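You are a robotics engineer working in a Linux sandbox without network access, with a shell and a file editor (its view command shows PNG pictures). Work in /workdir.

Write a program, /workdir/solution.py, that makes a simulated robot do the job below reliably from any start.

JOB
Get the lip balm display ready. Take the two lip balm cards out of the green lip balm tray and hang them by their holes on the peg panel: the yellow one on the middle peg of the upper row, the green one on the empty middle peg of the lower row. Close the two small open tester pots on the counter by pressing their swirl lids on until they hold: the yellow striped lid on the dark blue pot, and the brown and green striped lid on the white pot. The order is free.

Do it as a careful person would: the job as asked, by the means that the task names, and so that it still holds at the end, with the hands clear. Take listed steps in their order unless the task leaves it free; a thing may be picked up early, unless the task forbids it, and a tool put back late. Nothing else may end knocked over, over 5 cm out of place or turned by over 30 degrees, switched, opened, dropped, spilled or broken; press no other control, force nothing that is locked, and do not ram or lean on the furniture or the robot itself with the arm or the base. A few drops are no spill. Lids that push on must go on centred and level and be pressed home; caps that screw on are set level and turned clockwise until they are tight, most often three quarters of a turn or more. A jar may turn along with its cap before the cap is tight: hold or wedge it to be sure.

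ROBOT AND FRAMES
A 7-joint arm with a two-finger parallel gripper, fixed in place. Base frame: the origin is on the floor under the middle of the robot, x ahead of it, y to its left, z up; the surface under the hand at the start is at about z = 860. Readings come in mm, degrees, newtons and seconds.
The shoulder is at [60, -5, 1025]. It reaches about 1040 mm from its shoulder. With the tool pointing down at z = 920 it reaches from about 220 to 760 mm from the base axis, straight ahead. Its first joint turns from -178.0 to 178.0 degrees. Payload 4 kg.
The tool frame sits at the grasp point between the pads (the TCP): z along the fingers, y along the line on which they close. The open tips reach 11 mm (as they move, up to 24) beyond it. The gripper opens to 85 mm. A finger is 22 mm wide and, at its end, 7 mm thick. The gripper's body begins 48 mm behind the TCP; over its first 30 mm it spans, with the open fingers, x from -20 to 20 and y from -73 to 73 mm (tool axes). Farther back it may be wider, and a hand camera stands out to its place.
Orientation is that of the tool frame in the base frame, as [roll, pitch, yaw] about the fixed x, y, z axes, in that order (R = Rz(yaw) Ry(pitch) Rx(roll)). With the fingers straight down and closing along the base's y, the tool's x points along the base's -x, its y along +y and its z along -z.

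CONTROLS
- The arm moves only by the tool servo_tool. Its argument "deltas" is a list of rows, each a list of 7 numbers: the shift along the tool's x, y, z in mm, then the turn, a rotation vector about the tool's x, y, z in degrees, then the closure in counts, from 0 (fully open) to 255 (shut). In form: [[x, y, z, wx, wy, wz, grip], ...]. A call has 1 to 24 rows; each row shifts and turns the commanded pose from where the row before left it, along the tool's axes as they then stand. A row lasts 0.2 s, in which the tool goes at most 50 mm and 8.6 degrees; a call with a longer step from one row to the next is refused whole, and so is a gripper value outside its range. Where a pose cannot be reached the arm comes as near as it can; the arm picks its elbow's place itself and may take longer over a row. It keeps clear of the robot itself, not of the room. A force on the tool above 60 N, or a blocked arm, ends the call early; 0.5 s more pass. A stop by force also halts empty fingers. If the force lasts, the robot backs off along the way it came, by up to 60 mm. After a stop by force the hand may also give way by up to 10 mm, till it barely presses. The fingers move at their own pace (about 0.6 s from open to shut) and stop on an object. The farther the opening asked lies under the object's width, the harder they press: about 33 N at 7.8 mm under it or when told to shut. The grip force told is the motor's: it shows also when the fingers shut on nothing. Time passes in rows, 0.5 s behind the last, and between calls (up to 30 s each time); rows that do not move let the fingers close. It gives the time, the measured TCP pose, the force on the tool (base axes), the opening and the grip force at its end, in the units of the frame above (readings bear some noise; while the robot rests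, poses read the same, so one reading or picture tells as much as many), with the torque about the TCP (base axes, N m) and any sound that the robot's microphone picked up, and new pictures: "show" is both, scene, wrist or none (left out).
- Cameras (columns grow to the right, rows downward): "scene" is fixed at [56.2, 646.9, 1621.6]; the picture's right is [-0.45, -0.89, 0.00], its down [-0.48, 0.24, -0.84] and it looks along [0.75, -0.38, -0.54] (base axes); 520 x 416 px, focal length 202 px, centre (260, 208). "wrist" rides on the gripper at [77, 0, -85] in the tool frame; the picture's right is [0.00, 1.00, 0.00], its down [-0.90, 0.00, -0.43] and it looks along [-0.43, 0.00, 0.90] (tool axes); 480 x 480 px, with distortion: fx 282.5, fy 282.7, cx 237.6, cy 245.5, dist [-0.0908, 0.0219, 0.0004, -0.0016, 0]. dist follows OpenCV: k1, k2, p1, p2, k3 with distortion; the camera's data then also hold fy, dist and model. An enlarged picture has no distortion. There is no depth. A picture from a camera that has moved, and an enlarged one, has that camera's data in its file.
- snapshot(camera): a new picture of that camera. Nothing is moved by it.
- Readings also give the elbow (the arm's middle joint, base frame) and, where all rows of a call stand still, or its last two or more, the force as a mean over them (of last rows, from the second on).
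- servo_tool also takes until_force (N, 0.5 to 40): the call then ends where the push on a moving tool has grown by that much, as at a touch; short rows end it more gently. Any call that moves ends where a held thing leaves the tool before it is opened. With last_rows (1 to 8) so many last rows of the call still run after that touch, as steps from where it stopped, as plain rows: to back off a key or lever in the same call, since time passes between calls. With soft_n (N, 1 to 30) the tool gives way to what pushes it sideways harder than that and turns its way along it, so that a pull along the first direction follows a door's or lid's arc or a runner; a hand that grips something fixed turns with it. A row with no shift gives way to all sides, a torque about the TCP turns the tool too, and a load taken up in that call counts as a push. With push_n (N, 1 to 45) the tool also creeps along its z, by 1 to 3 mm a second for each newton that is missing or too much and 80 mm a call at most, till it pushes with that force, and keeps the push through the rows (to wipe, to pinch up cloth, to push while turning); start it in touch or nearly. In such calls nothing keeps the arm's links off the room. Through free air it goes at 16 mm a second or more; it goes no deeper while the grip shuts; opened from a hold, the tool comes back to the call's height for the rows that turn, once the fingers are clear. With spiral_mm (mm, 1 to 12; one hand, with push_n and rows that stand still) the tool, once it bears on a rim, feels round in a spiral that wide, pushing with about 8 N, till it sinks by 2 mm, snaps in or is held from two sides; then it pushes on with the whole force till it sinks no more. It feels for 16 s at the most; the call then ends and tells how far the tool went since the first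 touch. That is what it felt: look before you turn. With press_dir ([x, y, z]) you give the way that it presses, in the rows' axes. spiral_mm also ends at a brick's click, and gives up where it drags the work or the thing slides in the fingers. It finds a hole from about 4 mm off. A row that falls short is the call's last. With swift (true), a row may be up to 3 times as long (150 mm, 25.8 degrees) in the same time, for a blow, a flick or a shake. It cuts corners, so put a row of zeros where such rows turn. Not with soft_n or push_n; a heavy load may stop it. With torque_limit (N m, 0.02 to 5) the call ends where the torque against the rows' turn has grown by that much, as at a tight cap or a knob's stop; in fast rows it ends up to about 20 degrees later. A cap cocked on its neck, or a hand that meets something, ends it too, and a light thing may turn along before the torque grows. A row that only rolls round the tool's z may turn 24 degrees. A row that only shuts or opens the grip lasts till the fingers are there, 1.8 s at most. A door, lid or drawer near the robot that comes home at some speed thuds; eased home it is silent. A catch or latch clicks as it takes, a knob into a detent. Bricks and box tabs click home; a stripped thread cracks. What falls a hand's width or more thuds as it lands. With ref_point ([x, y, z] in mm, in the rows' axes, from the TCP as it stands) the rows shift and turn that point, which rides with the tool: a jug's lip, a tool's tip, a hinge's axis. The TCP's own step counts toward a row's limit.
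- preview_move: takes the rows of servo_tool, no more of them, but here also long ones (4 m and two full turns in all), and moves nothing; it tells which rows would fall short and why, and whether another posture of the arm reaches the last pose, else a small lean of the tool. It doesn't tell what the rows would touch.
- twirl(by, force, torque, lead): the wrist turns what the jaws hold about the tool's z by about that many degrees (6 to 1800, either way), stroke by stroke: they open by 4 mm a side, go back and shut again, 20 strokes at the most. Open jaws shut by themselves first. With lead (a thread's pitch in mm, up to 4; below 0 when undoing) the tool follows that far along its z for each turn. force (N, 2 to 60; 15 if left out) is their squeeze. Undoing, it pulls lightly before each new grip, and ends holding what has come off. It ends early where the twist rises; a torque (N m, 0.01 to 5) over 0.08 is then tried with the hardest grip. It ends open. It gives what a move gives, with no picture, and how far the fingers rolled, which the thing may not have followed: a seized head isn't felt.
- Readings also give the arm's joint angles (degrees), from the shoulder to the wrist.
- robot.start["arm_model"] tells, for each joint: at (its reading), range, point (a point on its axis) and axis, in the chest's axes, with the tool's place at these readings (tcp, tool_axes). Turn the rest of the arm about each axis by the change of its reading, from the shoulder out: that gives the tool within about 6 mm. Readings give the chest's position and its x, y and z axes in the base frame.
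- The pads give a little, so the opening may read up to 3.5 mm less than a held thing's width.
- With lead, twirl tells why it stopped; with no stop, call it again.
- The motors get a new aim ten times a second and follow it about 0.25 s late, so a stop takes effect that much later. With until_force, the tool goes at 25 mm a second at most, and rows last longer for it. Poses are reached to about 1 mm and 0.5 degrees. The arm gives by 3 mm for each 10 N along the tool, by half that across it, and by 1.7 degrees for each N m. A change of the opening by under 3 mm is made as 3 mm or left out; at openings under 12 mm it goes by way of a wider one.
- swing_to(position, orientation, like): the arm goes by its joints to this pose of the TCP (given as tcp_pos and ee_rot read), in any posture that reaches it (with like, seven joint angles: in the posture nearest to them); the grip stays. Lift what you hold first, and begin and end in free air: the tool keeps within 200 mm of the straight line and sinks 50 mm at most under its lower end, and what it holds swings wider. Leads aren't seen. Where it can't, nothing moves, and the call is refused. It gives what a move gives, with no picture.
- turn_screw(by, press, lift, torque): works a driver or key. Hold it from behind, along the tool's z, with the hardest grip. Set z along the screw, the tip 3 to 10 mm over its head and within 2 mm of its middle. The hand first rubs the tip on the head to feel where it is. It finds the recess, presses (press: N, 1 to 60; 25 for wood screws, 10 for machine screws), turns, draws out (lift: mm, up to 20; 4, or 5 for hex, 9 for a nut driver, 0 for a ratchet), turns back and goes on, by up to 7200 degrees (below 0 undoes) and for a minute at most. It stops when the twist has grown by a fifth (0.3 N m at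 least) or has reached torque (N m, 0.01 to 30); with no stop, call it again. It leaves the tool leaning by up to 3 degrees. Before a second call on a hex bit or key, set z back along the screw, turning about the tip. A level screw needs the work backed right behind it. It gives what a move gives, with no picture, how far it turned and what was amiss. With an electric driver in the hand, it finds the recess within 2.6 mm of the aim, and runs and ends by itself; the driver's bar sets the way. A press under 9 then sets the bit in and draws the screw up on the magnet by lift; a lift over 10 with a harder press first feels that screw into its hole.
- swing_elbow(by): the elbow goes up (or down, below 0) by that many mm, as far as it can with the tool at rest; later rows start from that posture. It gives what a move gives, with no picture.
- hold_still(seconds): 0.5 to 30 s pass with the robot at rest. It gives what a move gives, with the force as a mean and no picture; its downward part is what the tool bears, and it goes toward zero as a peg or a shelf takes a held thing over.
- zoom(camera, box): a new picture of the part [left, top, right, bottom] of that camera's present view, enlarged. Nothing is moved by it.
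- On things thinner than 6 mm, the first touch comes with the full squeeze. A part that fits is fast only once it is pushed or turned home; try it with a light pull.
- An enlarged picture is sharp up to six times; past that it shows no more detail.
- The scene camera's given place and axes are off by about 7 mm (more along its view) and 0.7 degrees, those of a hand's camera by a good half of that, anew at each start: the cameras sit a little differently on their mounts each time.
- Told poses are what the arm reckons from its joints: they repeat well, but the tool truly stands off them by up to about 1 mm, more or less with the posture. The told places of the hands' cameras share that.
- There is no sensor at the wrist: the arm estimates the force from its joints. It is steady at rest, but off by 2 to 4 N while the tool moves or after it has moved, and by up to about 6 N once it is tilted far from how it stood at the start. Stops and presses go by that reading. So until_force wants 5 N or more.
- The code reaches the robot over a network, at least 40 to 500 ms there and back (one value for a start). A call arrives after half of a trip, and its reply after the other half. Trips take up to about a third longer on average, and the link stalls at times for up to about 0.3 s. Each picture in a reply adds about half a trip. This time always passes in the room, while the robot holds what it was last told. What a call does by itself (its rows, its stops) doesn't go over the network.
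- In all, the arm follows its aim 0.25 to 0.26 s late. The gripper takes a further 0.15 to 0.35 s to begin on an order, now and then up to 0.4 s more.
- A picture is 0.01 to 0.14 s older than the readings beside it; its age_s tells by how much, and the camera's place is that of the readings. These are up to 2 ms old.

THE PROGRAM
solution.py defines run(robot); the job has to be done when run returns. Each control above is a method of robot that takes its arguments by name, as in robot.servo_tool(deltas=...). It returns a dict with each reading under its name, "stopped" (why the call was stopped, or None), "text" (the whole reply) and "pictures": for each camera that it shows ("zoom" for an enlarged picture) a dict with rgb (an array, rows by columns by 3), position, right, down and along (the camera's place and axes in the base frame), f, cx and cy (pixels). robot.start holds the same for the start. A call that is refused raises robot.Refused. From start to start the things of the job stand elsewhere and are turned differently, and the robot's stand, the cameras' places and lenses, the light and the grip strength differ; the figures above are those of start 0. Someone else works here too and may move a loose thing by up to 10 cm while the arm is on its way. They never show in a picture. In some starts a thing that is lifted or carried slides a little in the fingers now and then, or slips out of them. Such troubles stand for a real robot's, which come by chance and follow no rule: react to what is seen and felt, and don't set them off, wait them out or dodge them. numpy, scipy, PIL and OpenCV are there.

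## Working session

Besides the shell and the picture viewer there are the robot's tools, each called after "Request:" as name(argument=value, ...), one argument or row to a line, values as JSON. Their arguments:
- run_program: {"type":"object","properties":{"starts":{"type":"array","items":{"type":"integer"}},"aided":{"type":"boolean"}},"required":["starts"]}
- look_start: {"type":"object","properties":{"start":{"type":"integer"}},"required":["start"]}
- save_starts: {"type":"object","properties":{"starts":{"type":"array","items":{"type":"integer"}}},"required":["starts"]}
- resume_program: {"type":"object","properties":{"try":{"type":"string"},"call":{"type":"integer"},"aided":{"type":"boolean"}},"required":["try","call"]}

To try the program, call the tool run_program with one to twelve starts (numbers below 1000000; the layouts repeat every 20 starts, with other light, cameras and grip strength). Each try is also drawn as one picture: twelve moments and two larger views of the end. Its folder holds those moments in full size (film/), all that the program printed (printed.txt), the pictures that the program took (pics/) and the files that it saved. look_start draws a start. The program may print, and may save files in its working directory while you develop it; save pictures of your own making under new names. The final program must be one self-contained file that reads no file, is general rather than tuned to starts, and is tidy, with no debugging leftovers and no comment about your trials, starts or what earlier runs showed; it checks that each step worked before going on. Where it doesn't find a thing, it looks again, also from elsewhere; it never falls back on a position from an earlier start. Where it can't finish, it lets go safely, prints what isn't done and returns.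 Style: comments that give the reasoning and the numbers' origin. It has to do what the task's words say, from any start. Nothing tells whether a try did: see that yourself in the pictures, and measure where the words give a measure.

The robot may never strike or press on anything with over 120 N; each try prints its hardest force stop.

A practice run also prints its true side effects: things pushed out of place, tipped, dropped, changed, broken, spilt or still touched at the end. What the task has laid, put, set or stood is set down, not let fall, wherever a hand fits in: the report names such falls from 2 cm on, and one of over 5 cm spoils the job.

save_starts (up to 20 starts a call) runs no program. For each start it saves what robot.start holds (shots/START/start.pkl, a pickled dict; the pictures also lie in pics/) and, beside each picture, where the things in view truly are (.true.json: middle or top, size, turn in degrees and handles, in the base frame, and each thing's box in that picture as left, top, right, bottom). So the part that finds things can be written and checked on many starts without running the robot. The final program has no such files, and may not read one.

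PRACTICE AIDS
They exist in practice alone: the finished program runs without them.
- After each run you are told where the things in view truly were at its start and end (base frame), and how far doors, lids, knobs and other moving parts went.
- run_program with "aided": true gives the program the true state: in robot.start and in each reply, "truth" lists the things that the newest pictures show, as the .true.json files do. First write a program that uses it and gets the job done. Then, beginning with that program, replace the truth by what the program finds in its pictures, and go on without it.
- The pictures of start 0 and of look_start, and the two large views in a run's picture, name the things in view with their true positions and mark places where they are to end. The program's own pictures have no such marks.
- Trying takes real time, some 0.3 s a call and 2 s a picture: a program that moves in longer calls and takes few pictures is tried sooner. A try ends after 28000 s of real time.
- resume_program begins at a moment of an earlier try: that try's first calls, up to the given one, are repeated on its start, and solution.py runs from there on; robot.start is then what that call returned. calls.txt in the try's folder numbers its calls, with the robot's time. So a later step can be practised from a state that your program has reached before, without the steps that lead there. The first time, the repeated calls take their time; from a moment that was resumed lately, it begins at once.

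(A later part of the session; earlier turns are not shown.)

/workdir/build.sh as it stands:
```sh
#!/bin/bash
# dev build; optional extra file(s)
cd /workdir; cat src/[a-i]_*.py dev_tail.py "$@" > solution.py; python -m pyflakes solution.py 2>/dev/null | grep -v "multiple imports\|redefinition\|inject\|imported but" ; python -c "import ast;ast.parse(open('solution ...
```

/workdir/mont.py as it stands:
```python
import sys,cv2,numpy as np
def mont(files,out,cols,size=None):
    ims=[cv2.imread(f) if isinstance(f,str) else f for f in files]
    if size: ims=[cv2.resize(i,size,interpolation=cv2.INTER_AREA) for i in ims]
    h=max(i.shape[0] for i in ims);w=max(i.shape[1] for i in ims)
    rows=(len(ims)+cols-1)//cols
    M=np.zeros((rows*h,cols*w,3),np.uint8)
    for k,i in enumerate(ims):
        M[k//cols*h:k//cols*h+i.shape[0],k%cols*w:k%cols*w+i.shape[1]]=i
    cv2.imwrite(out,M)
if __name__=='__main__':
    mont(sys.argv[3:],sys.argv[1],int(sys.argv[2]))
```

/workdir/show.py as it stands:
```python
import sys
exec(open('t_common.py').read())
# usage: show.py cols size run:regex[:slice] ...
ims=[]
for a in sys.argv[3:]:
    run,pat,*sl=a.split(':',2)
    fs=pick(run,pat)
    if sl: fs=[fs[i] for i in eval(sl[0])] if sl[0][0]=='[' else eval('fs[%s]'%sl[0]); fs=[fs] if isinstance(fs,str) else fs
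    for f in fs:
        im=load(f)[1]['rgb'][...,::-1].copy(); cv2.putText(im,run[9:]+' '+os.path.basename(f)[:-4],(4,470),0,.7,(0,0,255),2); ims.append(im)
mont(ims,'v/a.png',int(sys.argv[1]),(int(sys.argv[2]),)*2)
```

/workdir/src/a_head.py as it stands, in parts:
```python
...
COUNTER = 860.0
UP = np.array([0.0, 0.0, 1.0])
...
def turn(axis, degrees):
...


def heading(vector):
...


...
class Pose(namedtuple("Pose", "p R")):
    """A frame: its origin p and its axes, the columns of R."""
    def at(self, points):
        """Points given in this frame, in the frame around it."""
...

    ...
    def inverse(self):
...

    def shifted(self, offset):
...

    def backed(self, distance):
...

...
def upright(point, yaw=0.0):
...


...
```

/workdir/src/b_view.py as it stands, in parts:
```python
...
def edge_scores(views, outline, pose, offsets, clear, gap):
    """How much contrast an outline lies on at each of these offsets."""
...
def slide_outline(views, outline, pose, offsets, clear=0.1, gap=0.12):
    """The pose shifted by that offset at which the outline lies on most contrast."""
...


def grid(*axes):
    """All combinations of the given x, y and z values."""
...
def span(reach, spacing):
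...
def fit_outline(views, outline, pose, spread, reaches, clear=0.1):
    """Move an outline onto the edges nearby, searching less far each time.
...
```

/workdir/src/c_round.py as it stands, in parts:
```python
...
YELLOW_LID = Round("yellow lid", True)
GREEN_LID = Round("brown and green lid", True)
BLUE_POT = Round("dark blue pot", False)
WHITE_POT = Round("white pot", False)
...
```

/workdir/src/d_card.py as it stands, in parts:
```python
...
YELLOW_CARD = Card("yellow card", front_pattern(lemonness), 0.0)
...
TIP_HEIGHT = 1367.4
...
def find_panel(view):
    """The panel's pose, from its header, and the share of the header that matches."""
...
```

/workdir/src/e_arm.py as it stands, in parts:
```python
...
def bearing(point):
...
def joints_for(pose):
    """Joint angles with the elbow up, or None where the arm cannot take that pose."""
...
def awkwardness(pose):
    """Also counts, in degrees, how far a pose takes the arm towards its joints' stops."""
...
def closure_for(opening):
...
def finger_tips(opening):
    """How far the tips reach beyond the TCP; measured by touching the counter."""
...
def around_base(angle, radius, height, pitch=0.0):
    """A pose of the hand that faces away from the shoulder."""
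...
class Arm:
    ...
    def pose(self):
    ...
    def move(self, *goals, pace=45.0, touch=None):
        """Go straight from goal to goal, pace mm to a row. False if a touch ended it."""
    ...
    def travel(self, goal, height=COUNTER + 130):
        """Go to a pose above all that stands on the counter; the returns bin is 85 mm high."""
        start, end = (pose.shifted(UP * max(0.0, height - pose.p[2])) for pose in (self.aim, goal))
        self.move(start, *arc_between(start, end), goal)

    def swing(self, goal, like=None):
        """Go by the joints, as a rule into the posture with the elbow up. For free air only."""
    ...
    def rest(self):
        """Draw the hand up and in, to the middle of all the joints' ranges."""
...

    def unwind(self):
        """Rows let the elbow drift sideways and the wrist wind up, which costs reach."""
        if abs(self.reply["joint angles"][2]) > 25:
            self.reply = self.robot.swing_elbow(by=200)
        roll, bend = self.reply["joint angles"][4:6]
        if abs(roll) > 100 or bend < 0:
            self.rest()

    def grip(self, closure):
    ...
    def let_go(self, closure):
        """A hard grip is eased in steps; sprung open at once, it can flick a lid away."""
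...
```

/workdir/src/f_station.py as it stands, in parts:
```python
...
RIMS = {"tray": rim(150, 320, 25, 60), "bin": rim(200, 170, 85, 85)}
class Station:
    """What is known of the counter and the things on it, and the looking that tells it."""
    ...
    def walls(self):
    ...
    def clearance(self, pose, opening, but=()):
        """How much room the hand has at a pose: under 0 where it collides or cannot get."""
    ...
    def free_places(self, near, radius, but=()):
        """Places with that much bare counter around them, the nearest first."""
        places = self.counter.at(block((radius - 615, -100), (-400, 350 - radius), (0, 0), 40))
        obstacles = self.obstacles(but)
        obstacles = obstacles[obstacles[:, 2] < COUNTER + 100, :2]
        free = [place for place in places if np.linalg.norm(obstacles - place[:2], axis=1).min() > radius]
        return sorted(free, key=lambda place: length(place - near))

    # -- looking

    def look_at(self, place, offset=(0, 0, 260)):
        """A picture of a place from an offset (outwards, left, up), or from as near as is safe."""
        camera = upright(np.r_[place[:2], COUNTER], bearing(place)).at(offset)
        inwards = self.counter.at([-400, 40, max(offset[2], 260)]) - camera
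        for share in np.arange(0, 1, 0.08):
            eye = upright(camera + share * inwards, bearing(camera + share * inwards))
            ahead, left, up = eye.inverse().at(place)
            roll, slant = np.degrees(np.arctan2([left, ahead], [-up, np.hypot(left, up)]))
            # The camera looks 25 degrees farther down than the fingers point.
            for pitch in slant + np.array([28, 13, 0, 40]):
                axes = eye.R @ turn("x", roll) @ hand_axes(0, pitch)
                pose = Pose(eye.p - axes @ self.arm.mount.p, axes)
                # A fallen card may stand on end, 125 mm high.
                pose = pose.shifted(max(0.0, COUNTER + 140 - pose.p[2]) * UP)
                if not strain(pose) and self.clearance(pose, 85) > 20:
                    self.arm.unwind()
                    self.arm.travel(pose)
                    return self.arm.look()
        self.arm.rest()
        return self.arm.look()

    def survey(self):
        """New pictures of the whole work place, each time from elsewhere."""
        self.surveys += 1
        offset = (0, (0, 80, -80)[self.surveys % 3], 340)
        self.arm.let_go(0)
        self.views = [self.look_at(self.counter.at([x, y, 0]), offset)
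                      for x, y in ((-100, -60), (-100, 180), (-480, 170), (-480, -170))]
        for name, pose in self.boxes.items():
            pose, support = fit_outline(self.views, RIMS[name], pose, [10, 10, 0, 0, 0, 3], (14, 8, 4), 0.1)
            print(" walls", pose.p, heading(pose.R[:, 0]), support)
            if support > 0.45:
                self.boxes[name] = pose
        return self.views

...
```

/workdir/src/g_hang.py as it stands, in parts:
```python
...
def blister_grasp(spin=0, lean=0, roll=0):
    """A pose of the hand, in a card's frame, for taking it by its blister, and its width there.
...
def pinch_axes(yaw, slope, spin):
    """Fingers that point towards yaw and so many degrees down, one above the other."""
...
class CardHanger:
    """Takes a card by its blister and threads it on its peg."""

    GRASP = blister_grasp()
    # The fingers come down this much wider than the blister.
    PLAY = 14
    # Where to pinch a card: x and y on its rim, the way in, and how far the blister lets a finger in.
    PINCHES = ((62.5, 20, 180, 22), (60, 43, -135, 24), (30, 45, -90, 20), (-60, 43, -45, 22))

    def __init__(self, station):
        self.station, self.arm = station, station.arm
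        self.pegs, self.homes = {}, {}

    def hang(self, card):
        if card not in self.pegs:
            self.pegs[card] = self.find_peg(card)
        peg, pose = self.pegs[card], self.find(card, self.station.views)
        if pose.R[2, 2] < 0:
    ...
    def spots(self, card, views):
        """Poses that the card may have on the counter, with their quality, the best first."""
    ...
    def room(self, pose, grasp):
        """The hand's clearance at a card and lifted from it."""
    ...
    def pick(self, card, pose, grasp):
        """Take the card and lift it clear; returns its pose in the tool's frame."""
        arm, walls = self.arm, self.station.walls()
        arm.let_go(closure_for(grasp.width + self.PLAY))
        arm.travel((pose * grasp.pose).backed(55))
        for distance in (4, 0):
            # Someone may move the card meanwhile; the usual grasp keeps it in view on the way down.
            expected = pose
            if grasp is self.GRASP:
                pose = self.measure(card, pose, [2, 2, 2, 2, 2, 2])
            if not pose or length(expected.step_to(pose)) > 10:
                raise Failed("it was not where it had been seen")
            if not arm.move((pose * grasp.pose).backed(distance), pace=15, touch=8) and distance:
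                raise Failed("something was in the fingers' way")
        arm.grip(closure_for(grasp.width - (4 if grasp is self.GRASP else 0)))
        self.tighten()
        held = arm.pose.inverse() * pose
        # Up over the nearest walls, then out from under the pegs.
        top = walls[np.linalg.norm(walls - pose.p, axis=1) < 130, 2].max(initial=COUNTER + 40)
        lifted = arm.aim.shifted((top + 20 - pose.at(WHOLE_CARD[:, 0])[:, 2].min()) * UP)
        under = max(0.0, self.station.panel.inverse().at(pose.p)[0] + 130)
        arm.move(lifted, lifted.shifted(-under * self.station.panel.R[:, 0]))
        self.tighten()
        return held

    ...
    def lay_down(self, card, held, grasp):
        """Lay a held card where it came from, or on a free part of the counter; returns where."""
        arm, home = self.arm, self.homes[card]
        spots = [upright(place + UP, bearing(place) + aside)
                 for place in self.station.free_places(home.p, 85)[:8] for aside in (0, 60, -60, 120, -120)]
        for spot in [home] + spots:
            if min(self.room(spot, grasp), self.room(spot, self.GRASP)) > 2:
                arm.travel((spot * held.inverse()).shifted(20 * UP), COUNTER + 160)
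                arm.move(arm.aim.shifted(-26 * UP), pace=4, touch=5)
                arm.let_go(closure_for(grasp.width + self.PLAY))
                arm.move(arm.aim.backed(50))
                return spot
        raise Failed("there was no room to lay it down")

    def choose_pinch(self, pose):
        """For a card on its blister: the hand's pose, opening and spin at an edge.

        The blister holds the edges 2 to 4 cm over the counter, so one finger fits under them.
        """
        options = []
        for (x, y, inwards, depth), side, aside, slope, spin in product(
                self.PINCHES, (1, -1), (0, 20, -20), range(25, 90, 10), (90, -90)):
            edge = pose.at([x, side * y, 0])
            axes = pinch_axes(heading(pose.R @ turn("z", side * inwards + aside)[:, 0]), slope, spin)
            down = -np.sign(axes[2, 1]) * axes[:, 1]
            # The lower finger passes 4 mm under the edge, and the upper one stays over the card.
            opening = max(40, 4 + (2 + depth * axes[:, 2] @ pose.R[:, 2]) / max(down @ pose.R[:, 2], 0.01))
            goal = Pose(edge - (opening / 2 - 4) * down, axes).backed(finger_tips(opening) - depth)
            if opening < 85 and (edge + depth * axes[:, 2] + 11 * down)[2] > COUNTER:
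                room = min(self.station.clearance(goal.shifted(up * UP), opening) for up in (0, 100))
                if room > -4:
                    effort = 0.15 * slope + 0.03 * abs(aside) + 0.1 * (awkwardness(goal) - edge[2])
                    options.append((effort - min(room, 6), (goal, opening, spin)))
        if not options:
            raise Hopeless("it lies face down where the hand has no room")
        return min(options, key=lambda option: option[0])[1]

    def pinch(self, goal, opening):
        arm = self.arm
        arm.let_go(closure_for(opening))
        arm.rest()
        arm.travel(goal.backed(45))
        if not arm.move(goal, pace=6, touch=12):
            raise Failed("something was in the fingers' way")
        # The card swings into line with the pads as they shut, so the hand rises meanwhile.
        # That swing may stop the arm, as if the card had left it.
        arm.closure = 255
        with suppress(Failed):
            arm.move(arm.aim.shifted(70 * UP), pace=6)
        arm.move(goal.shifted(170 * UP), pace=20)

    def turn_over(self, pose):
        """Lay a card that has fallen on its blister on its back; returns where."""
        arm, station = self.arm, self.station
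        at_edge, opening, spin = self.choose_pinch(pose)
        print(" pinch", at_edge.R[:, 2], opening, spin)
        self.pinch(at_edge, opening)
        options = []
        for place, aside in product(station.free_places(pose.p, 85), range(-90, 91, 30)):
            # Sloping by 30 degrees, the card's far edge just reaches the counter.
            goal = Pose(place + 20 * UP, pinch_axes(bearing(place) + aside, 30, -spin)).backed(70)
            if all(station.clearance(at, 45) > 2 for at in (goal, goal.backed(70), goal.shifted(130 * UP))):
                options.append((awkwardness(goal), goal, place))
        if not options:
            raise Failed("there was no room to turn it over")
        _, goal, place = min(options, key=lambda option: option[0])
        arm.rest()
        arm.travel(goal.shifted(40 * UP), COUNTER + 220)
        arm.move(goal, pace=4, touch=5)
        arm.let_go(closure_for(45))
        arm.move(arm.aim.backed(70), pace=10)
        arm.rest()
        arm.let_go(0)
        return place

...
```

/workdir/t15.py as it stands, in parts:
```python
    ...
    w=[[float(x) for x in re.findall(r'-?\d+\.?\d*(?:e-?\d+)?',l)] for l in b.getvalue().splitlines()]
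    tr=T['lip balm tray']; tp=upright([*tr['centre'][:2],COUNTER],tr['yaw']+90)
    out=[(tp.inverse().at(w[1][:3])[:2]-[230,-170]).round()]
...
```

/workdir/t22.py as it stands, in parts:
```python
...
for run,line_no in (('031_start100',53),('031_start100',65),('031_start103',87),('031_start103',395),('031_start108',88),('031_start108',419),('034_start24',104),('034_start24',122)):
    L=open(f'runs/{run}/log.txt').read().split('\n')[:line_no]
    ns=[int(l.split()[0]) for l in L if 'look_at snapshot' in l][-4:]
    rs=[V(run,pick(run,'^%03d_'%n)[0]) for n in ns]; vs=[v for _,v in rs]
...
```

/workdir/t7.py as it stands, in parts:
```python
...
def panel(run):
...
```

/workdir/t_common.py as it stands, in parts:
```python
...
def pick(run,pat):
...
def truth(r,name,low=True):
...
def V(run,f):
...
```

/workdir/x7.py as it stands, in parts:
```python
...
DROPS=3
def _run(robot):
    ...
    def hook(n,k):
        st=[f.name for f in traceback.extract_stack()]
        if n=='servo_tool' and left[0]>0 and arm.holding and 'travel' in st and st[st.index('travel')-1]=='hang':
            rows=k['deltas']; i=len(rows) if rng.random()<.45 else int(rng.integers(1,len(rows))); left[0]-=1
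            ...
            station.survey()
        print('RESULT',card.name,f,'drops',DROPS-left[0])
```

```bash
cd /workdir && awk '/^LIES/{n++} n==2||n==3' runs/064_start223/log.txt | grep -v 'survey\|look_at\|unwind\|^ walls' | cut -c1-200 | sed 's/ q\[[^]]*\]//; s/stopped in row/STOP/' | head -26; echo; awk '/^LIES/{n++} n==1||n==2' runs/064_start220/log.txt | grep -v 'survey\|look_at\|unwind\|rest ' | grep -A8 '^ pinch\|^LIES' | cut -c1-200 | sed 's/ q\[[^]]*\]//; s/stopped in row/STOP/' | grep -v '^ spot'| head -34
```

```text
LIES (array([-121.,   13.,   35.]), 'yaw', -20, 'tilt', 142) bin [   3. -103.]
 spot [783.8  42.1 930.7] [-0.  -1.   0.2] [-1.   0.   0.1] 0.53
LIES (array([-121.,   13.,   35.]), 'yaw', -20, 'tilt', 142) bin [   3. -103.]
 spot [740.4 186.8 908.1] [-0.7  0.4  0.6] [-0.6  0.1 -0.8] 0.95
 spot [740.9 186.9 907.6] [-0.7  0.4  0.6] [-0.6  0.1 -0.8] 0.96
 pinch [ 0.6 -0.7 -0.4] 40 -90
  95 pinch servo t223.9 p[776.8, 181.7, 1002.6] r[-170.9, -17.8, 10.1] F[-1.0, 0.3, 1.3] w40.3 g0.1   
  96 rest servo t227.8 p[432.8, 94.7, 1219.5] r[-179.9, -22.0, 13.9] F[-1.9, 0.3, 1.3] w40.3 g0.1   
  97 rest swing t229.3 p[433.2, 94.4, 1219.9] r[-179.9, -21.9, 13.9] F[-1.5, 0.4, 1.3] w40.3 g0.1   
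  98 pinch servo t232.6 p[668.9, 219.5, 982.3] r[115.2, 0.2, 38.4] F[2.4, 1.3, 1.3] w40.3 g0.0   
  99 pinch servo t235.2 p[694.2, 188.0, 962.9] r[115.2, 0.2, 38.4] F[1.6, 1.7, 1.4] w40.3 g0.0   
  100 pinch servo t238.5 p[693.5, 187.9, 1034.0] r[115.2, 0.1, 38.4] F[0.4, 1.4, 0.7] w0.0 g25.9   
  101 pinch servo t240.5 p[693.6, 187.3, 1134.0] r[115.3, 0.1, 38.4] F[-0.2, 1.6, 0.8] w0.0 g26.3   
  102 rest servo t244.4 p[428.5, 109.4, 1220.5] r[179.9, -22.2, 16.7] F[-0.2, 0.8, 1.7] w0.0 g26.4   
  103 rest swing t245.7 p[428.8, 109.7, 1220.3] r[179.8, -22.2, 16.7] F[-0.2, 0.8, 1.7] w0.0 g25.7   
  104 turn_over servo t252.0 p[347.8, -129.3, 954.7] r[-120.0, 0.1, 144.9] F[2.3, 0.4, 1.2] w0.0 g26.1   
  105 turn_over servo t254.9 p[348.0, -128.5, 914.8] r[-120.1, 0.1, 144.9] F[1.9, -0.4, 0.7] w0.0 g26.0   
  106 turn_over servo t256.5 p[348.2, -128.4, 915.0] r[-120.2, 0.2, 144.9] F[2.0, -0.4, 0.7] w44.8 g0.0   
  107 turn_over servo t258.8 p[383.0, -78.5, 949.6] r[-120.2, 0.2, 144.9] F[1.7, -0.7, 0.1] w44.8 g0.1   
  108 rest servo t262.0 p[398.5, -82.2, 1122.4] r[-139.2, 18.2, 96.5] F[0.7, -0.6, -0.2] w44.8 g0.1   SHORT
  109 rest swing t269.2 p[434.2, -91.2, 1219.8] r[-180.0, -21.9, -13.5] F[-0.4, -1.0, 1.2] w44.8 g0.0   
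  110 turn_over servo t270.8 p[434.4, -91.2, 1219.8] r[179.9, -21.9, -13.9] F[-0.1, -0.5, 1.1] w84.8 g0.1   

LIES (array([-98., -32.,  21.]), 'yaw', 193, 'tilt', 170) bin [-80. -56.]
 pinch [ 0.1  0.3 -1. ] 70.51682798354344 90
  43 pinch servo t97.8 p[666.1, 133.0, 1008.0] r[174.3, -31.3, 16.3] F[0.9, 0.2, 0.4] w71.0 g0.0   
  46 pinch servo t105.0 p[655.8, 96.7, 943.9] r[-165.0, 0.0, -13.2] F[-0.7, 1.2, 1.5] w71.0 g0.0   
  47 pinch servo t107.5 p[658.1, 108.3, 900.4] r[-165.1, 0.0, -13.2] F[-0.6, 1.1, 2.1] w71.0 g0.2   
  48 pinch servo t110.6 p[658.6, 107.6, 970.6] r[-164.9, -0.1, -13.1] F[0.9, 1.9, -0.1] w0.7 g10.8   
  49 pinch servo t112.6 p[658.3, 106.8, 1069.8] r[-165.0, -0.1, -13.1] F[-1.9, 0.6, -0.3] w0.7 g9.8   
  52 turn_over servo t122.3 p[323.3, 149.5, 1090.9] r[122.8, 6.8, -126.0] F[-1.9, 1.6, 0.7] w0.7 g9.8   
  53 turn_over servo t124.0 p[312.7, 153.9, 954.7] r[119.5, -0.1, -136.9] F[-1.0, 1.3, 1.5] w0.7 g10.6   
  54 turn_over servo t127.0 p[312.4, 153.5, 915.6] r[119.8, -0.1, -137.0] F[-0.6, 0.8, 0.8] w0.7 g10.6   
--
LIES (array([-49., -66.,  19.]), 'yaw', 189, 'tilt', 167) bin [-70. -67.]
 pinch [ 0.   0.1 -1. ] 84.12653629532785 90
  106 pinch servo t236.4 p[725.5, 108.7, 1010.2] r[172.2, -26.6, 13.8] F[-0.7, -0.9, 1.5] w85.1 g0.1   
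  109 pinch servo t244.9 p[708.9, 83.4, 943.1] r[-175.0, 0.1, -18.0] F[-0.7, 1.0, 0.6] w85.1 g0.1   
  110 pinch servo t247.4 p[709.3, 86.8, 898.4] r[-175.1, 0.1, -18.0] F[-1.7, 1.7, 3.1] w85.1 g0.0   
  111 pinch servo t250.6 p[709.3, 86.5, 969.1] r[-174.9, 0.1, -18.0] F[0.2, -0.2, 0.0] w0.7 g23.6   
  112 pinch servo t252.6 p[709.5, 86.8, 1069.0] r[-174.9, 0.1, -17.9] F[0.4, 1.3, 1.5] w0.7 g23.4   
  115 turn_over servo t264.1 p[323.4, 148.5, 1091.5] r[122.9, 6.6, -126.1] F[-1.7, 1.2, 1.5] w0.7 g23.1   
  116 turn_over servo t265.8 p[312.1, 154.3, 954.8] r[120.1, 0.1, -136.5] F[-0.7, 0.5, 1.1] w0.7 g23.7   
  117 turn_over servo t268.6 p[312.6, 153.5, 914.7] r[120.1, 0.0, -136.5] F[-0.7, 1.7, 1.5] w0.7 g23.2   
```

```bash
cd /workdir && ls runs/064_start223 | grep pkl | sed -n '20,34p' | tr '\n' ' '; ls runs/064_start220 | grep look_at | tr '\n' ' '; grep '^ walls' runs/064_start220/log.txt | cut -c1-60 | sed -n '2~2p'; python show.py 3 400 064_start223:^094 064_start220:^042\|^105 064_start222:look_at:[-1] 064_start220:look_at:[-1] 064_start229:^132
```

```text
067_measure.pkl 077_look_at.pkl 079_look_at.pkl 081_look_at.pkl 083_look_at.pkl 086_look_at.pkl 088_look_at.pkl 090_look_at.pkl 092_look_at.pkl 094_look_at.pkl 112_look_at.pkl 115_look_at.pkl 117_look_at.pkl 119_look_at.pkl 122_look_at.pkl 019_look_at.pkl 034_look_at.pkl 036_look_at.pkl 038_look_at.pkl 040_look_at.pkl 042_look_at.pkl 061_look_at.pkl 063_look_at.pkl 078_look_at.pkl 081_look_at.pkl 097_look_at.pkl 099_look_at.pkl 101_look_at.pkl 103_look_at.pkl 105_look_at.pkl 124_look_at.pkl 126_look_at.pkl 143_look_at.pkl 145_look_at.pkl 147_look_at.pkl 149_look_at.pkl 151_look_at.pkl 171_look_at.pkl 190_look_at.pkl 192_look_at.pkl 218_look_at.pkl 233_look_at.pkl 235_look_at.pkl 237_look_at.pkl 239_look_at.pkl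 241_look_at.pkl 247_look_at.pkl 249_look_at.pkl 251_look_at.pkl 253_look_at.pkl 256_look_at.pkl 258_look_at.pkl 260_look_at.pkl 262_look_at.pkl 264_look_at.pkl  walls [720.9 111.5 860. ] -1.2666821127083865 0.65248226950
 walls [719.3 106.6 860. ] 0.3173304237629491 0.583333333333
 walls [729.3  95.  860. ] -2.6983291916892673 0.45185185185
 walls [741.9  90.7 860. ] -3.3082327456907255 0.28571428571
 walls [739.   94.5 860. ] 1.5532401701266663 0.239436619718
 walls [725.1  92.8 860. ] -1.8937680893897342 0.06870229007
 walls [742.5  90.6 860. ] -2.4892108336536793 0.24060150375
```

View /workdir/v/a.png

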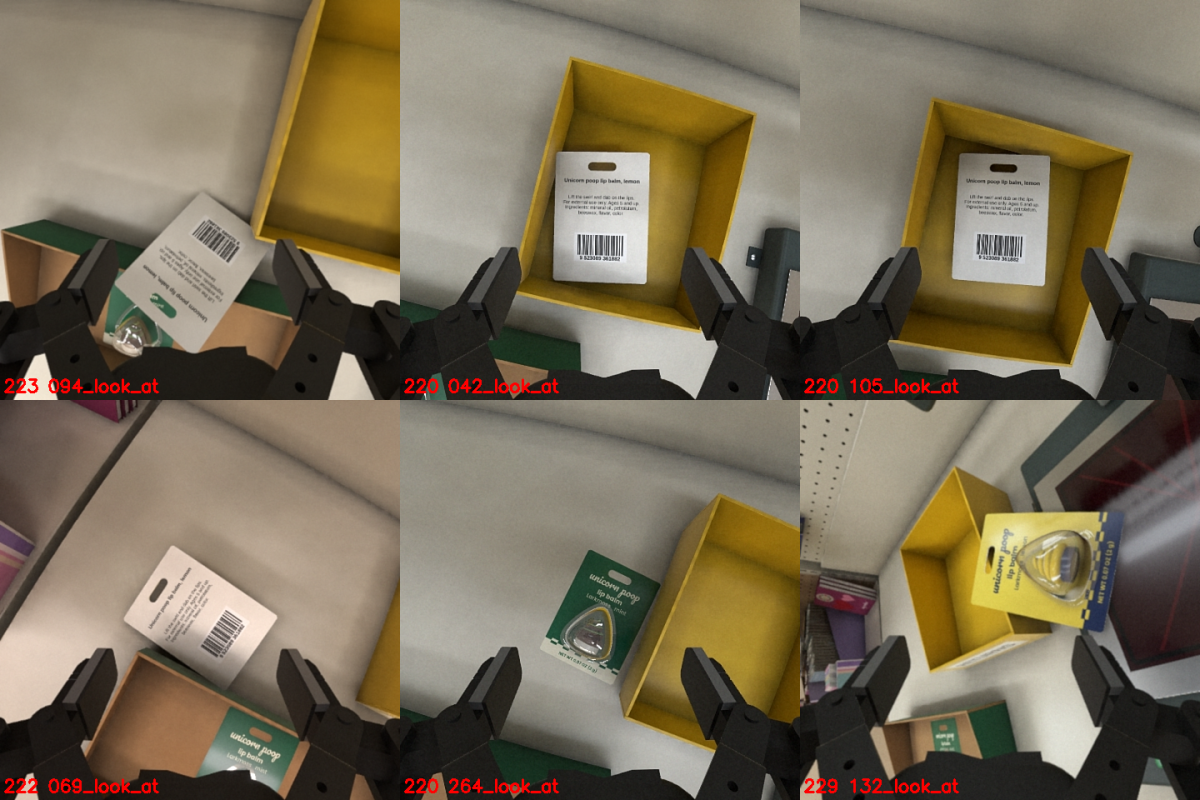

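```bash
cd /workdir && cat > off.py <<'E'
exec(open('t_common.py').read())
import io,contextlib
def quiet(f,*a):
    with contextlib.redirect_stdout(io.StringIO()): return f(*a)
def station_of(run):
    s=Station.__new__(Station); s.arm=None
    s.views=[V(run,f)[1] for f in pick(run,'__init__')]; ov=V(run,pick(run,'find_panel')[1])[1]
    s.panel=find_panel(ov)[0]; s.counter=s.panel.shifted((COUNTER-TIP_HEIGHT)*UP); s.boxes=quiet(s.find_boxes,s.views+[ov])
    s.places={k:p for k in (YELLOW_LID,GREEN_LID,BLUE_POT,WHITE_POT) for p in s.spots(k,s.views)[:1]}
    return s
E
cat > u10.py <<'E'
exec(open('off.py').read())
run='064_start222'; s=station_of(run); h=CardHanger(s)
v=V(run,pick(run,'look_at')[-1])[1]; pose=quiet(h.spots,YELLOW_CARD,[v])[0][0]; ci=s.counter.inverse()
print((ci*pose).p,(ci*pose).R.T,{k:ci.at(b.p) for k,b in s.boxes.items()})
rows=[]
for (x,y,inw,depth),side,aside,slope,spin in product(h.PINCHES+((-62.5,30,0,12),),(1,-1),(0,20,-20,40,-40),range(25,90,10),(90,-90)):
    edge=pose.at([x,side*y,0]); axes=pinch_axes(heading(pose.R@turn('z',side*inw+aside)[:,0]),slope,spin); down=-np.sign(axes[2,1])*axes[:,1]
    opening=max(40,4+(2+depth*axes[:,2]@pose.R[:,2])/max(down@pose.R[:,2],.01))
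    goal=Pose(edge-(opening/2-4)*down,axes).backed(finger_tips(opening)-depth)
    low=(edge+depth*axes[:,2]+11*down)[2]-COUNTER
    if opening<85 and low>-5:
        rooms=[s.clearance(goal.shifted(up*UP),opening) for up in (0,100)]
        rows.append((min(rooms),x,side*y,aside,slope,spin,round(opening),round(low),np.round(rooms)))
for r in sorted(rows,key=lambda r:-r[0])[:12]: print(r[1:])
print(sum(np.isinf(r[0]) for r in rows),len(rows))
E
python u10.py
```

```text
[-115.36  191.43   31.5 ] [[ 0.1   0.99 -0.04]
 [ 0.97 -0.09  0.22]
 [ 0.21 -0.06 -0.98]] {'tray': array([-239.83,   64.19,    0.  ]), 'bin': array([ -28.09, -106.32,    0.  ])}
(-62.5, 30, 0, 65, -90, 40, 25, array([35., 58.]))
(-62.5, 30, 20, 65, 90, 40, 25, array([20., 23.]))
(-62.5, 30, 20, 65, -90, 40, 25, array([20., 54.]))
(-62.5, 30, 20, 55, 90, 40, 24, array([16., 38.]))
(-62.5, 30, 20, 55, -90, 40, 24, array([16., 56.]))
(-62.5, 30, 40, 65, 90, 46, 25, array([11., 46.]))
(-62.5, 30, 40, 65, -90, 46, 25, array([11., 56.]))
(-62.5, 30, 20, 45, 90, 40, 24, array([11., 38.]))
(-62.5, 30, 0, 45, 90, 40, 24, array([19.,  5.]))
(-62.5, 30, 0, 55, 90, 40, 24, array([14.,  5.]))
(-62.5, 30, 0, 65, 90, 40, 25, array([5., 6.]))
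(60, -43, -40, 45, -90, 46, -5, array([4., 4.]))
373 536
```

```bash
cd /workdir && cat > u11.py <<'E'
exec(open('off.py').read())
from multiprocessing import Pool
def cases(run):
    s=station_of(run); rng=np.random.default_rng(1); out=[]
    W=s.walls()
    while len(out)<30:
        yaw=rng.uniform(0,360); d=rng.uniform(0,360)
        R=turn('z',d)@turn('y',13)@turn('z',yaw-d)@turn('x',180)
        top=s.counter.at([rng.uniform(-220,40),rng.uniform(-20,260),33]); pose=Pose(top+24*R[:,0],R)
        loc=pose.inverse().at(W)
        if np.any((abs(loc[:,0])<66)&(abs(loc[:,1])<49)): continue
        if any(np.all(np.abs(b.inverse().at(pose.p)[:2])<(75,160 if k=='tray' else 85)) for k,b in s.boxes.items()): continue
        out.append(pose)
    return s,out
def options(s,pose,PIN,asides):
    for (x,y,inw,depth),side,aside,slope,spin in product(PIN,(1,-1),asides,range(25,90,10),(90,-90)):
        edge=pose.at([x,side*y,0]); axes=pinch_axes(heading(pose.R@turn('z',side*inw+aside)[:,0]),slope,spin); down=-np.sign(axes[2,1])*axes[:,1]
        opening=max(40,4+(2+depth*axes[:,2]@pose.R[:,2])/max(down@pose.R[:,2],.01))
        goal=Pose(edge-(opening/2-4)*down,axes).backed(finger_tips(opening)-depth)
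        if opening<85 and (edge+depth*axes[:,2]+11*down)[2]>COUNTER and min(s.clearance(goal.shifted(up*UP),opening) for up in (0,100))>-4: yield slope
def job(run):
    s,cs=cases(run); P=CardHanger.PINCHES[:4]; res=[]
    for pose in cs:
        res.append([min(options(s,pose,*a),default=99) for a in ((P,(0,20,-20)),(P+((-62.5,30,0,20),),(0,20,-20)),(P+((-62.5,30,0,20),(-25,45,-90,16)),(0,20,-20)))]
          +[quiet(lambda:1*any(CardHanger(s).room(upright([*pose.p[:2],861],heading(pose.R[:,0])),blister_grasp(sp,l,r))>-4 for sp in (0,25,-25,45,-45,90,-90,135,-135,155,-155,180) for l in (0,20,-20,45,-45) for r in (0,15,-15)))])
    return res
with Pool(6) as p: R=np.array(p.map(job,['063_start%d'%i for i in range(218,230)]))
print('none',(R[...,:3]==99).mean((0,1)),'steep',(R[...,:3]>=65).mean((0,1)),'face up ok',R[...,3].mean()); print((R[...,1]==99).sum(1),(R[...,3]==0).sum(1))
E
nproc; time OMP_NUM_THREADS=1 python u11.py
```

```text
2
none [0.09 0.06 0.03] steep [0.13 0.09 0.04] face up ok 0.9972222222222222
[4 0 2 1 2 3 1 4 2 1 2 0] [1 0 0 0 0 0 0 0 0 0 0 0]
real	2m23.477s
user	4m35.358s
sys	0m4.803s
```

```bash
cd /workdir && cat > u12.py <<'E'
exec(open('off.py').read())
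for run in ('064_start220','064_start223','064_start229','064_start222'):
    s=station_of(run); L=open(f'runs/{run}/log.txt').read().split('\n'); ns=[]; sets=[]
    for l in L:
        if 'look_at snapshot' in l: ns.append(int(l.split()[0]))
        if l.startswith('LIES'): sets.append(ns[-4:])
    for ns in sets[:9]:
        rv=[V(run,f'runs/{run}/{n:03d}_look_at.pkl') for n in ns]; views=[v for r,v in rv]; out=''
        for name,pose in s.boxes.items():
            guesses=[pose]+[slide_outline(views,RIMS[name][::3],pose*upright([0,0,0],yaw),grid(span(84,6),span(84,6),[0]),0.4,4.0) for yaw in (0,6,-6)]
            fits=[fit_outline(views,RIMS[name],g,[10,10,0,0,0,3],(14,8,4),0.1) for g in guesses]
            p,sup=max(fits,key=lambda f:f[1]); t=[t for r,v in rv for t in truth(r,'returns bin' if name=='bin' else 'lip balm tray')][0]
            out+=f" | {name} err {(p.p-t['centre'])[:2].round()} {heading(p.R[:,0])-t['yaw']-90:.0f} {np.round([f[1] for f in fits],2)}"
            if sup>.45: s.boxes[name]=p
        print(run[9:],out)
E
python u12.py
```

```text
220  | tray err [-2. -1.] -1 [0.58 0.53 0.41 0.61] | bin err [-0. -1.] 0 [0.59 0.44 0.5  0.43]
220  | tray err [2. 1.] -0 [0.74 0.74 0.73 0.71] | bin err [1. 2.] -1 [0.45 0.38 0.42 0.32]
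220  | tray err [0. 0.] -1 [0.59 0.59 0.26 0.61] | bin err [-0. -2.] 1 [0.3  0.52 0.26 0.52]
220  | tray err [-2. -2.] -1 [0.5  0.5  0.56 0.58] | bin err [-0.  2.] -0 [0.47 0.46 0.46 0.46]
220  | tray err [2. 1.] -0 [0.74 0.74 0.73 0.72] | bin err [0. 2.] -1 [0.48 0.48 0.45 0.41]
220  | tray err [ 1. -0.] -0 [0.61 0.61 0.43 0.57] | bin err [-0. -2.] 0 [0.55 0.55 0.55 0.3 ]
223  | tray err [-3.  0.] 0 [0.45 0.5  0.34 0.41] | bin err [-1. 11.] -1 [0.36 0.59 0.49 0.49]
223  | tray err [-1.  1.] -0 [0.58 0.6  0.45 0.52] | bin err [0. 4.] -2 [0.49 0.49 0.48 0.49]
223  | tray err [-2. -1.] -0 [0.48 0.41 0.35 0.4 ] | bin err [-0. -2.] 0 [0.48 0.5  0.55 0.46]
223  | tray err [-3.  1.] 0 [0.49 0.48 0.42 0.38] | bin err [-1. 11.] -1 [0.52 0.49 0.5  0.59]
223  | tray err [-1.  1.] -0 [0.49 0.56 0.45 0.49] | bin err [-0.  3.] -2 [0.49 0.48 0.46 0.5 ]
223  | tray err [-15.  -2.] -0 [0.48 0.55 0.35 0.4 ] | bin err [-1. -2.] 0 [0.45 0.49 0.53 0.44]
223  | tray err [-15.   1.] 0 [0.36 0.36 0.39 0.36] | bin err [-2. 11.] -1 [0.51 0.51 0.48 0.61]
223  | tray err [-2.  0.] 1 [0.37 0.37 0.51 0.5 ] | bin err [-0.  3.] -2 [0.47 0.49 0.48 0.46]
223  | tray err [-15.  -2.] -0 [0.45 0.57 0.56 0.43] | bin err [-1. -2.] 0 [0.49 0.47 0.53 0.45]
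229  | tray err [-0.  3.] 1 [0.56 0.56 0.54 0.41] | bin err [-21.  -0.] -1 [0.57 0.57 0.58 0.62]
229  | tray err [-0.  1.] -0 [0.64 0.64 0.64 0.63] | bin err [-31. -14.] 6 [0.23 0.3  0.49 0.24]
229  | tray err [ 0. -1.] -0 [0.61 0.61 0.63 0.55] | bin err [-0. -5.] 1 [0.28 0.34 0.31 0.53]
229  | tray err [-0.  2.] 1 [0.48 0.48 0.56 0.27] | bin err [-0. -0.] -1 [0.6  0.61 0.34 0.62]
229  | tray err [-0.  1.] -0 [0.64 0.64 0.64 0.64] | bin err [ -2. -11.] 6 [0.34 0.38 0.43 0.26]
229  | tray err [0. 1.] -0 [0.65 0.65 0.66 0.65] | bin err [-0. -6.] 1 [0.32 0.39 0.39 0.39]
229  | tray err [ 1. -0.] -0 [0.63 0.63 0.65 0.61] | bin err [-18.   1.] -0 [0.4  0.4  0.45 0.53]
229  | tray err [ 0. -1.] 1 [0.55 0.55 0.52 0.56] | bin err [-0.  1.] -1 [0.61 0.61 0.19 0.36]
229  | tray err [-0.  1.] 0 [0.66 0.66 0.66 0.66] | bin err [ 0. -4.] 1 [0.49 0.49 0.4  0.31]
222  | tray err [ 0. -1.] 0 [0.54 0.54 0.55 0.41] | bin err [ 1. -0.] 1 [0.49 0.42 0.36 0.4 ]
222  | tray err [-0.  1.] -1 [0.6  0.6  0.36 0.63] | bin err [3. 1.] -2 [0.42 0.39 0.38 0.41]
```

```bash
cd /workdir && python - <<'E'
s=open('u12.py').read()
s=s.replace("p,sup=max(fits,key=lambda f:f[1]);","sc=[edge_scores(views,RIMS[name],f[0],np.zeros((1,3)),0.4,3.0)[0] for f in fits]; p,sup=fits[np.argmax(sc)]; p2=fits[np.argmax(sc[:2])][0];").replace("if sup>.45: ","")
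s=s.replace("{np.round([f[1] for f in fits],2)}","{(p2.p-t['centre'])[:2].round()} {np.argmax(sc)}").replace("print(run[9:],out)","print(run[9:],out.replace('.','').replace(' err',''))")
open('u12.py','w').write(s)
E
python u12.py
```

```text
220  | tray [1 0] 1 [-1 -1] 2 | bin [2 9] -4 [-0 -1] 3
220  | tray [2 1] -0 [2 1] 3 | bin [-25 -13] 7 [1 2] 2
220  | tray [1 0] -0 [1 0] 0 | bin [ 0 -2] 1 [-101   -1] 3
220  | tray [-2 -2] -1 [-2 -2] 0 | bin [0 2] -0 [-0  2] 2
220  | tray [1 1] -1 [2 1] 3 | bin [0 2] -1 [0 2] 0
220  | tray [ 0 -0] -1 [ 0 -0] 0 | bin [-0 -2] 1 [-0 -2] 2
223  | tray [-8  0] -3 [-3  0] 3 | bin [-1 11] -2 [-1 11] 3
223  | tray [-1  1] -0 [-1  1] 1 | bin [0 4] -2 [0 4] 1
223  | tray [-10   0] -3 [-13  -1] 3 | bin [-1  9] -2 [-1  9] 1
223  | tray [-2  0] 1 [-10   1] 2 | bin [-1 11] -2 [-2 11] 3
223  | tray [-2  1] 0 [-2  1] 0 | bin [-0  3] -2 [-0  3] 1
223  | tray [-15  -2] -0 [-15  -2] 1 | bin [-1 -2] 0 [-1  9] 2
223  | tray [-15   2] 0 [-15   1] 2 | bin [-2 11] -1 [-2  6] 3
223  | tray [-1  1] 0 [-1  1] 1 | bin [-0  3] -2 [-0  3] 1
223  | tray [-14  -2] -0 [-14  -2] 1 | bin [-1  9] -2 [-1  9] 1
229  | tray [1 3] 0 [-0  3] 3 | bin [-1 -1] -1 [-1 -1] 0
229  | tray [-0  1] -0 [-0  1] 2 | bin [ 0 -9] 2 [ 0 -9] 1
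229  | tray [ 0 -0] -0 [ 0 -1] 3 | bin [-0 -5] 1 [-0 -5] 1
229  | tray [1 1] 0 [-0  1] 3 | bin [-0 -0] -1 [-0 -0] 1
229  | tray [-0  1] -0 [-0  1] 2 | bin [ 1 -9] 3 [ 1 -9] 0
229  | tray [0 1] -0 [0 1] 2 | bin [-30  -5] -1 [-11 -10] 3
229  | tray [ 0 -0] -0 [ 1 -0] 3 | bin [ 0 -0] 1 [ 0 -0] 1
229  | tray [ 0 -1] 0 [-0 -1] 3 | bin [-1  1] -1 [-1  1] 1
229  | tray [-0  1] 0 [-0  1] 2 | bin [ 0 -4] 1 [ 0 -4] 0
222  | tray [ 0 -1] 0 [ 0 -0] 2 | bin [6 5] -2 [ 1 -0] 3
222  | tray [ 0 -0] -0 [ 0 -0] 0 | bin [3 0] -2 [3 0] 1
```

```bash
cd /workdir && python - <<'E'
def sub(p,*pairs):
    s=open(p).read()
    for a,b in pairs:
        assert s.count(a)==1,(p,a,s.count(a))
        s=s.replace(a,b)
    open(p,'w').write(s)
sub('src/e_arm.py',
('''    def unwind(self):
        """Rows let the elbow drift sideways and the wrist wind up, which costs reach."""
        if abs(self.reply["joint angles"][2]) > 25:
            self.reply = self.robot.swing_elbow(by=200)
        roll, bend = self.reply["joint angles"][4:6]
        if abs(roll) > 100 or bend < 0:
            self.rest()
''','''    def raise_elbow(self):
        """Rows let the elbow drift sideways, which costs reach."""
        if abs(self.reply["joint angles"][2]) > 25:
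            self.reply = self.robot.swing_elbow(by=200)
'''))
sub('src/f_station.py',
('''    # -- looking
''','''    def approach(self, goal, height=COUNTER + 130):
        """Travel to a pose that may call for a large turn of the hand.

        Rows would wind the joints up to their stops, so that turn is made by a swing, in
        the free air near the base.
        """
        arm, joints = self.arm, joints_for(goal)
        arm.raise_elbow()
        if joints is None or np.abs(joints - arm.reply["joint angles"])[2:].max() > 75:
            turned = [Pose(around_base(bearing(goal.p), radius, z).p, goal.R)
                      for radius in range(250, 551, 50) for z in (1140, 1200, 1260)]
            arm.rest()
            arm.swing(min((pose for pose in turned if self.clearance(pose, 85) > 80),
                          key=awkwardness, default=arm.aim))
        arm.travel(goal, height)

    # -- looking
'''),
('''                    self.arm.unwind()
                    self.arm.travel(pose)
''','''                    self.approach(pose)
'''),
('''        for name, pose in self.boxes.items():
            pose, support = fit_outline(self.views, RIMS[name], pose, [10, 10, 0, 0, 0, 3], (14, 8, 4), 0.1)
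            print(" walls", pose.p, heading(pose.R[:, 0]), support)
            if support > 0.45:
                self.boxes[name] = pose
''','''        # The boxes are light, and may have been nudged or moved.
        for name, known in self.boxes.items():
            for reach in (0, 102):
                offsets = grid(span(reach, 6), span(reach, 6), [0])
                pose = slide_outline(self.views, RIMS[name][::3], known, offsets, 0.4, 4.0)
                pose, support = fit_outline(self.views, RIMS[name], pose, [10, 10, 0, 0, 0, 3], (14, 8, 4), 0.1)
                print(" walls", pose.p, heading(pose.R[:, 0]), support)
                if support > 0.45:
                    self.boxes[name] = pose
                    break
'''))
sub('src/g_hang.py',
('''    PINCHES = ((62.5, 20, 180, 22), (60, 43, -135, 24), (30, 45, -90, 20), (-60, 43, -45, 22))
''','''    PINCHES = ((62.5, 20, 180, 22), (60, 43, -135, 24), (30, 45, -90, 20),
               (-25, 45, -90, 17), (-60, 43, -45, 22), (-62.5, 30, 0, 20))
'''),
("        arm.travel((pose * grasp.pose).backed(55))\n","        self.station.approach((pose * grasp.pose).backed(55))\n"),
("arm.travel((spot * held.inverse()).shifted(20 * UP), COUNTER + 160)","self.station.approach((spot * held.inverse()).shifted(20 * UP), COUNTER + 160)"),
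('''    def pinch(self, goal, opening):
        arm = self.arm
        arm.let_go(closure_for(opening))
        arm.rest()
        arm.travel(goal.backed(45))
''','''    def pinch(self, pose, goal, opening):
        arm = self.arm
        arm.let_go(closure_for(opening))
        self.station.approach(goal.backed(45))
'''),
('''        # The card swings into line with the pads as they shut, so the hand rises meanwhile.
        # That swing may stop the arm, as if the card had left it.
        arm.closure = 255
        with suppress(Failed):
            arm.move(arm.aim.shifted(70 * UP), pace=6)
''','''        # The card swings into line with the pads as they shut. Where that takes its far edge down,
        # the hand rises meanwhile. The swing may stop the arm, as if the card had left it.
        rise = np.clip(200 * goal.R[:, 2] @ pose.R[:, 2], 3, 70)
        arm.closure = 255
        with suppress(Failed):
            arm.move(arm.aim.shifted(rise * UP), pace=rise / 12)
'''),
("self.pinch(at_edge, opening)","self.pinch(pose, at_edge, opening)"),
('''        arm.rest()
        arm.travel(goal.shifted(40 * UP), COUNTER + 220)
''','''        station.approach(goal.shifted(40 * UP), COUNTER + 220)
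'''),
(" + 0.1 * (awkwardness(goal) - edge[2])"," + 0.1 * (awkwardness(goal) - edge[2] - 3 * depth)"))
# only one card per start in the drop test, so that no leftover card is in the way
s=open('x7.py').read()
s=s.replace("        print('RESULT',card.name,f,'drops',DROPS-left[0])","        print('RESULT',card.name,f,'drops',DROPS-left[0])\n        if f: break")
s=s.replace("st[st.index('travel')-1]=='hang'","st[st.index('travel')-1]=='hang'")
open('x7.py','w').write(s)
E
grep -n unwind src/*; ./build.sh x7.py
```

```text
(no output)
```

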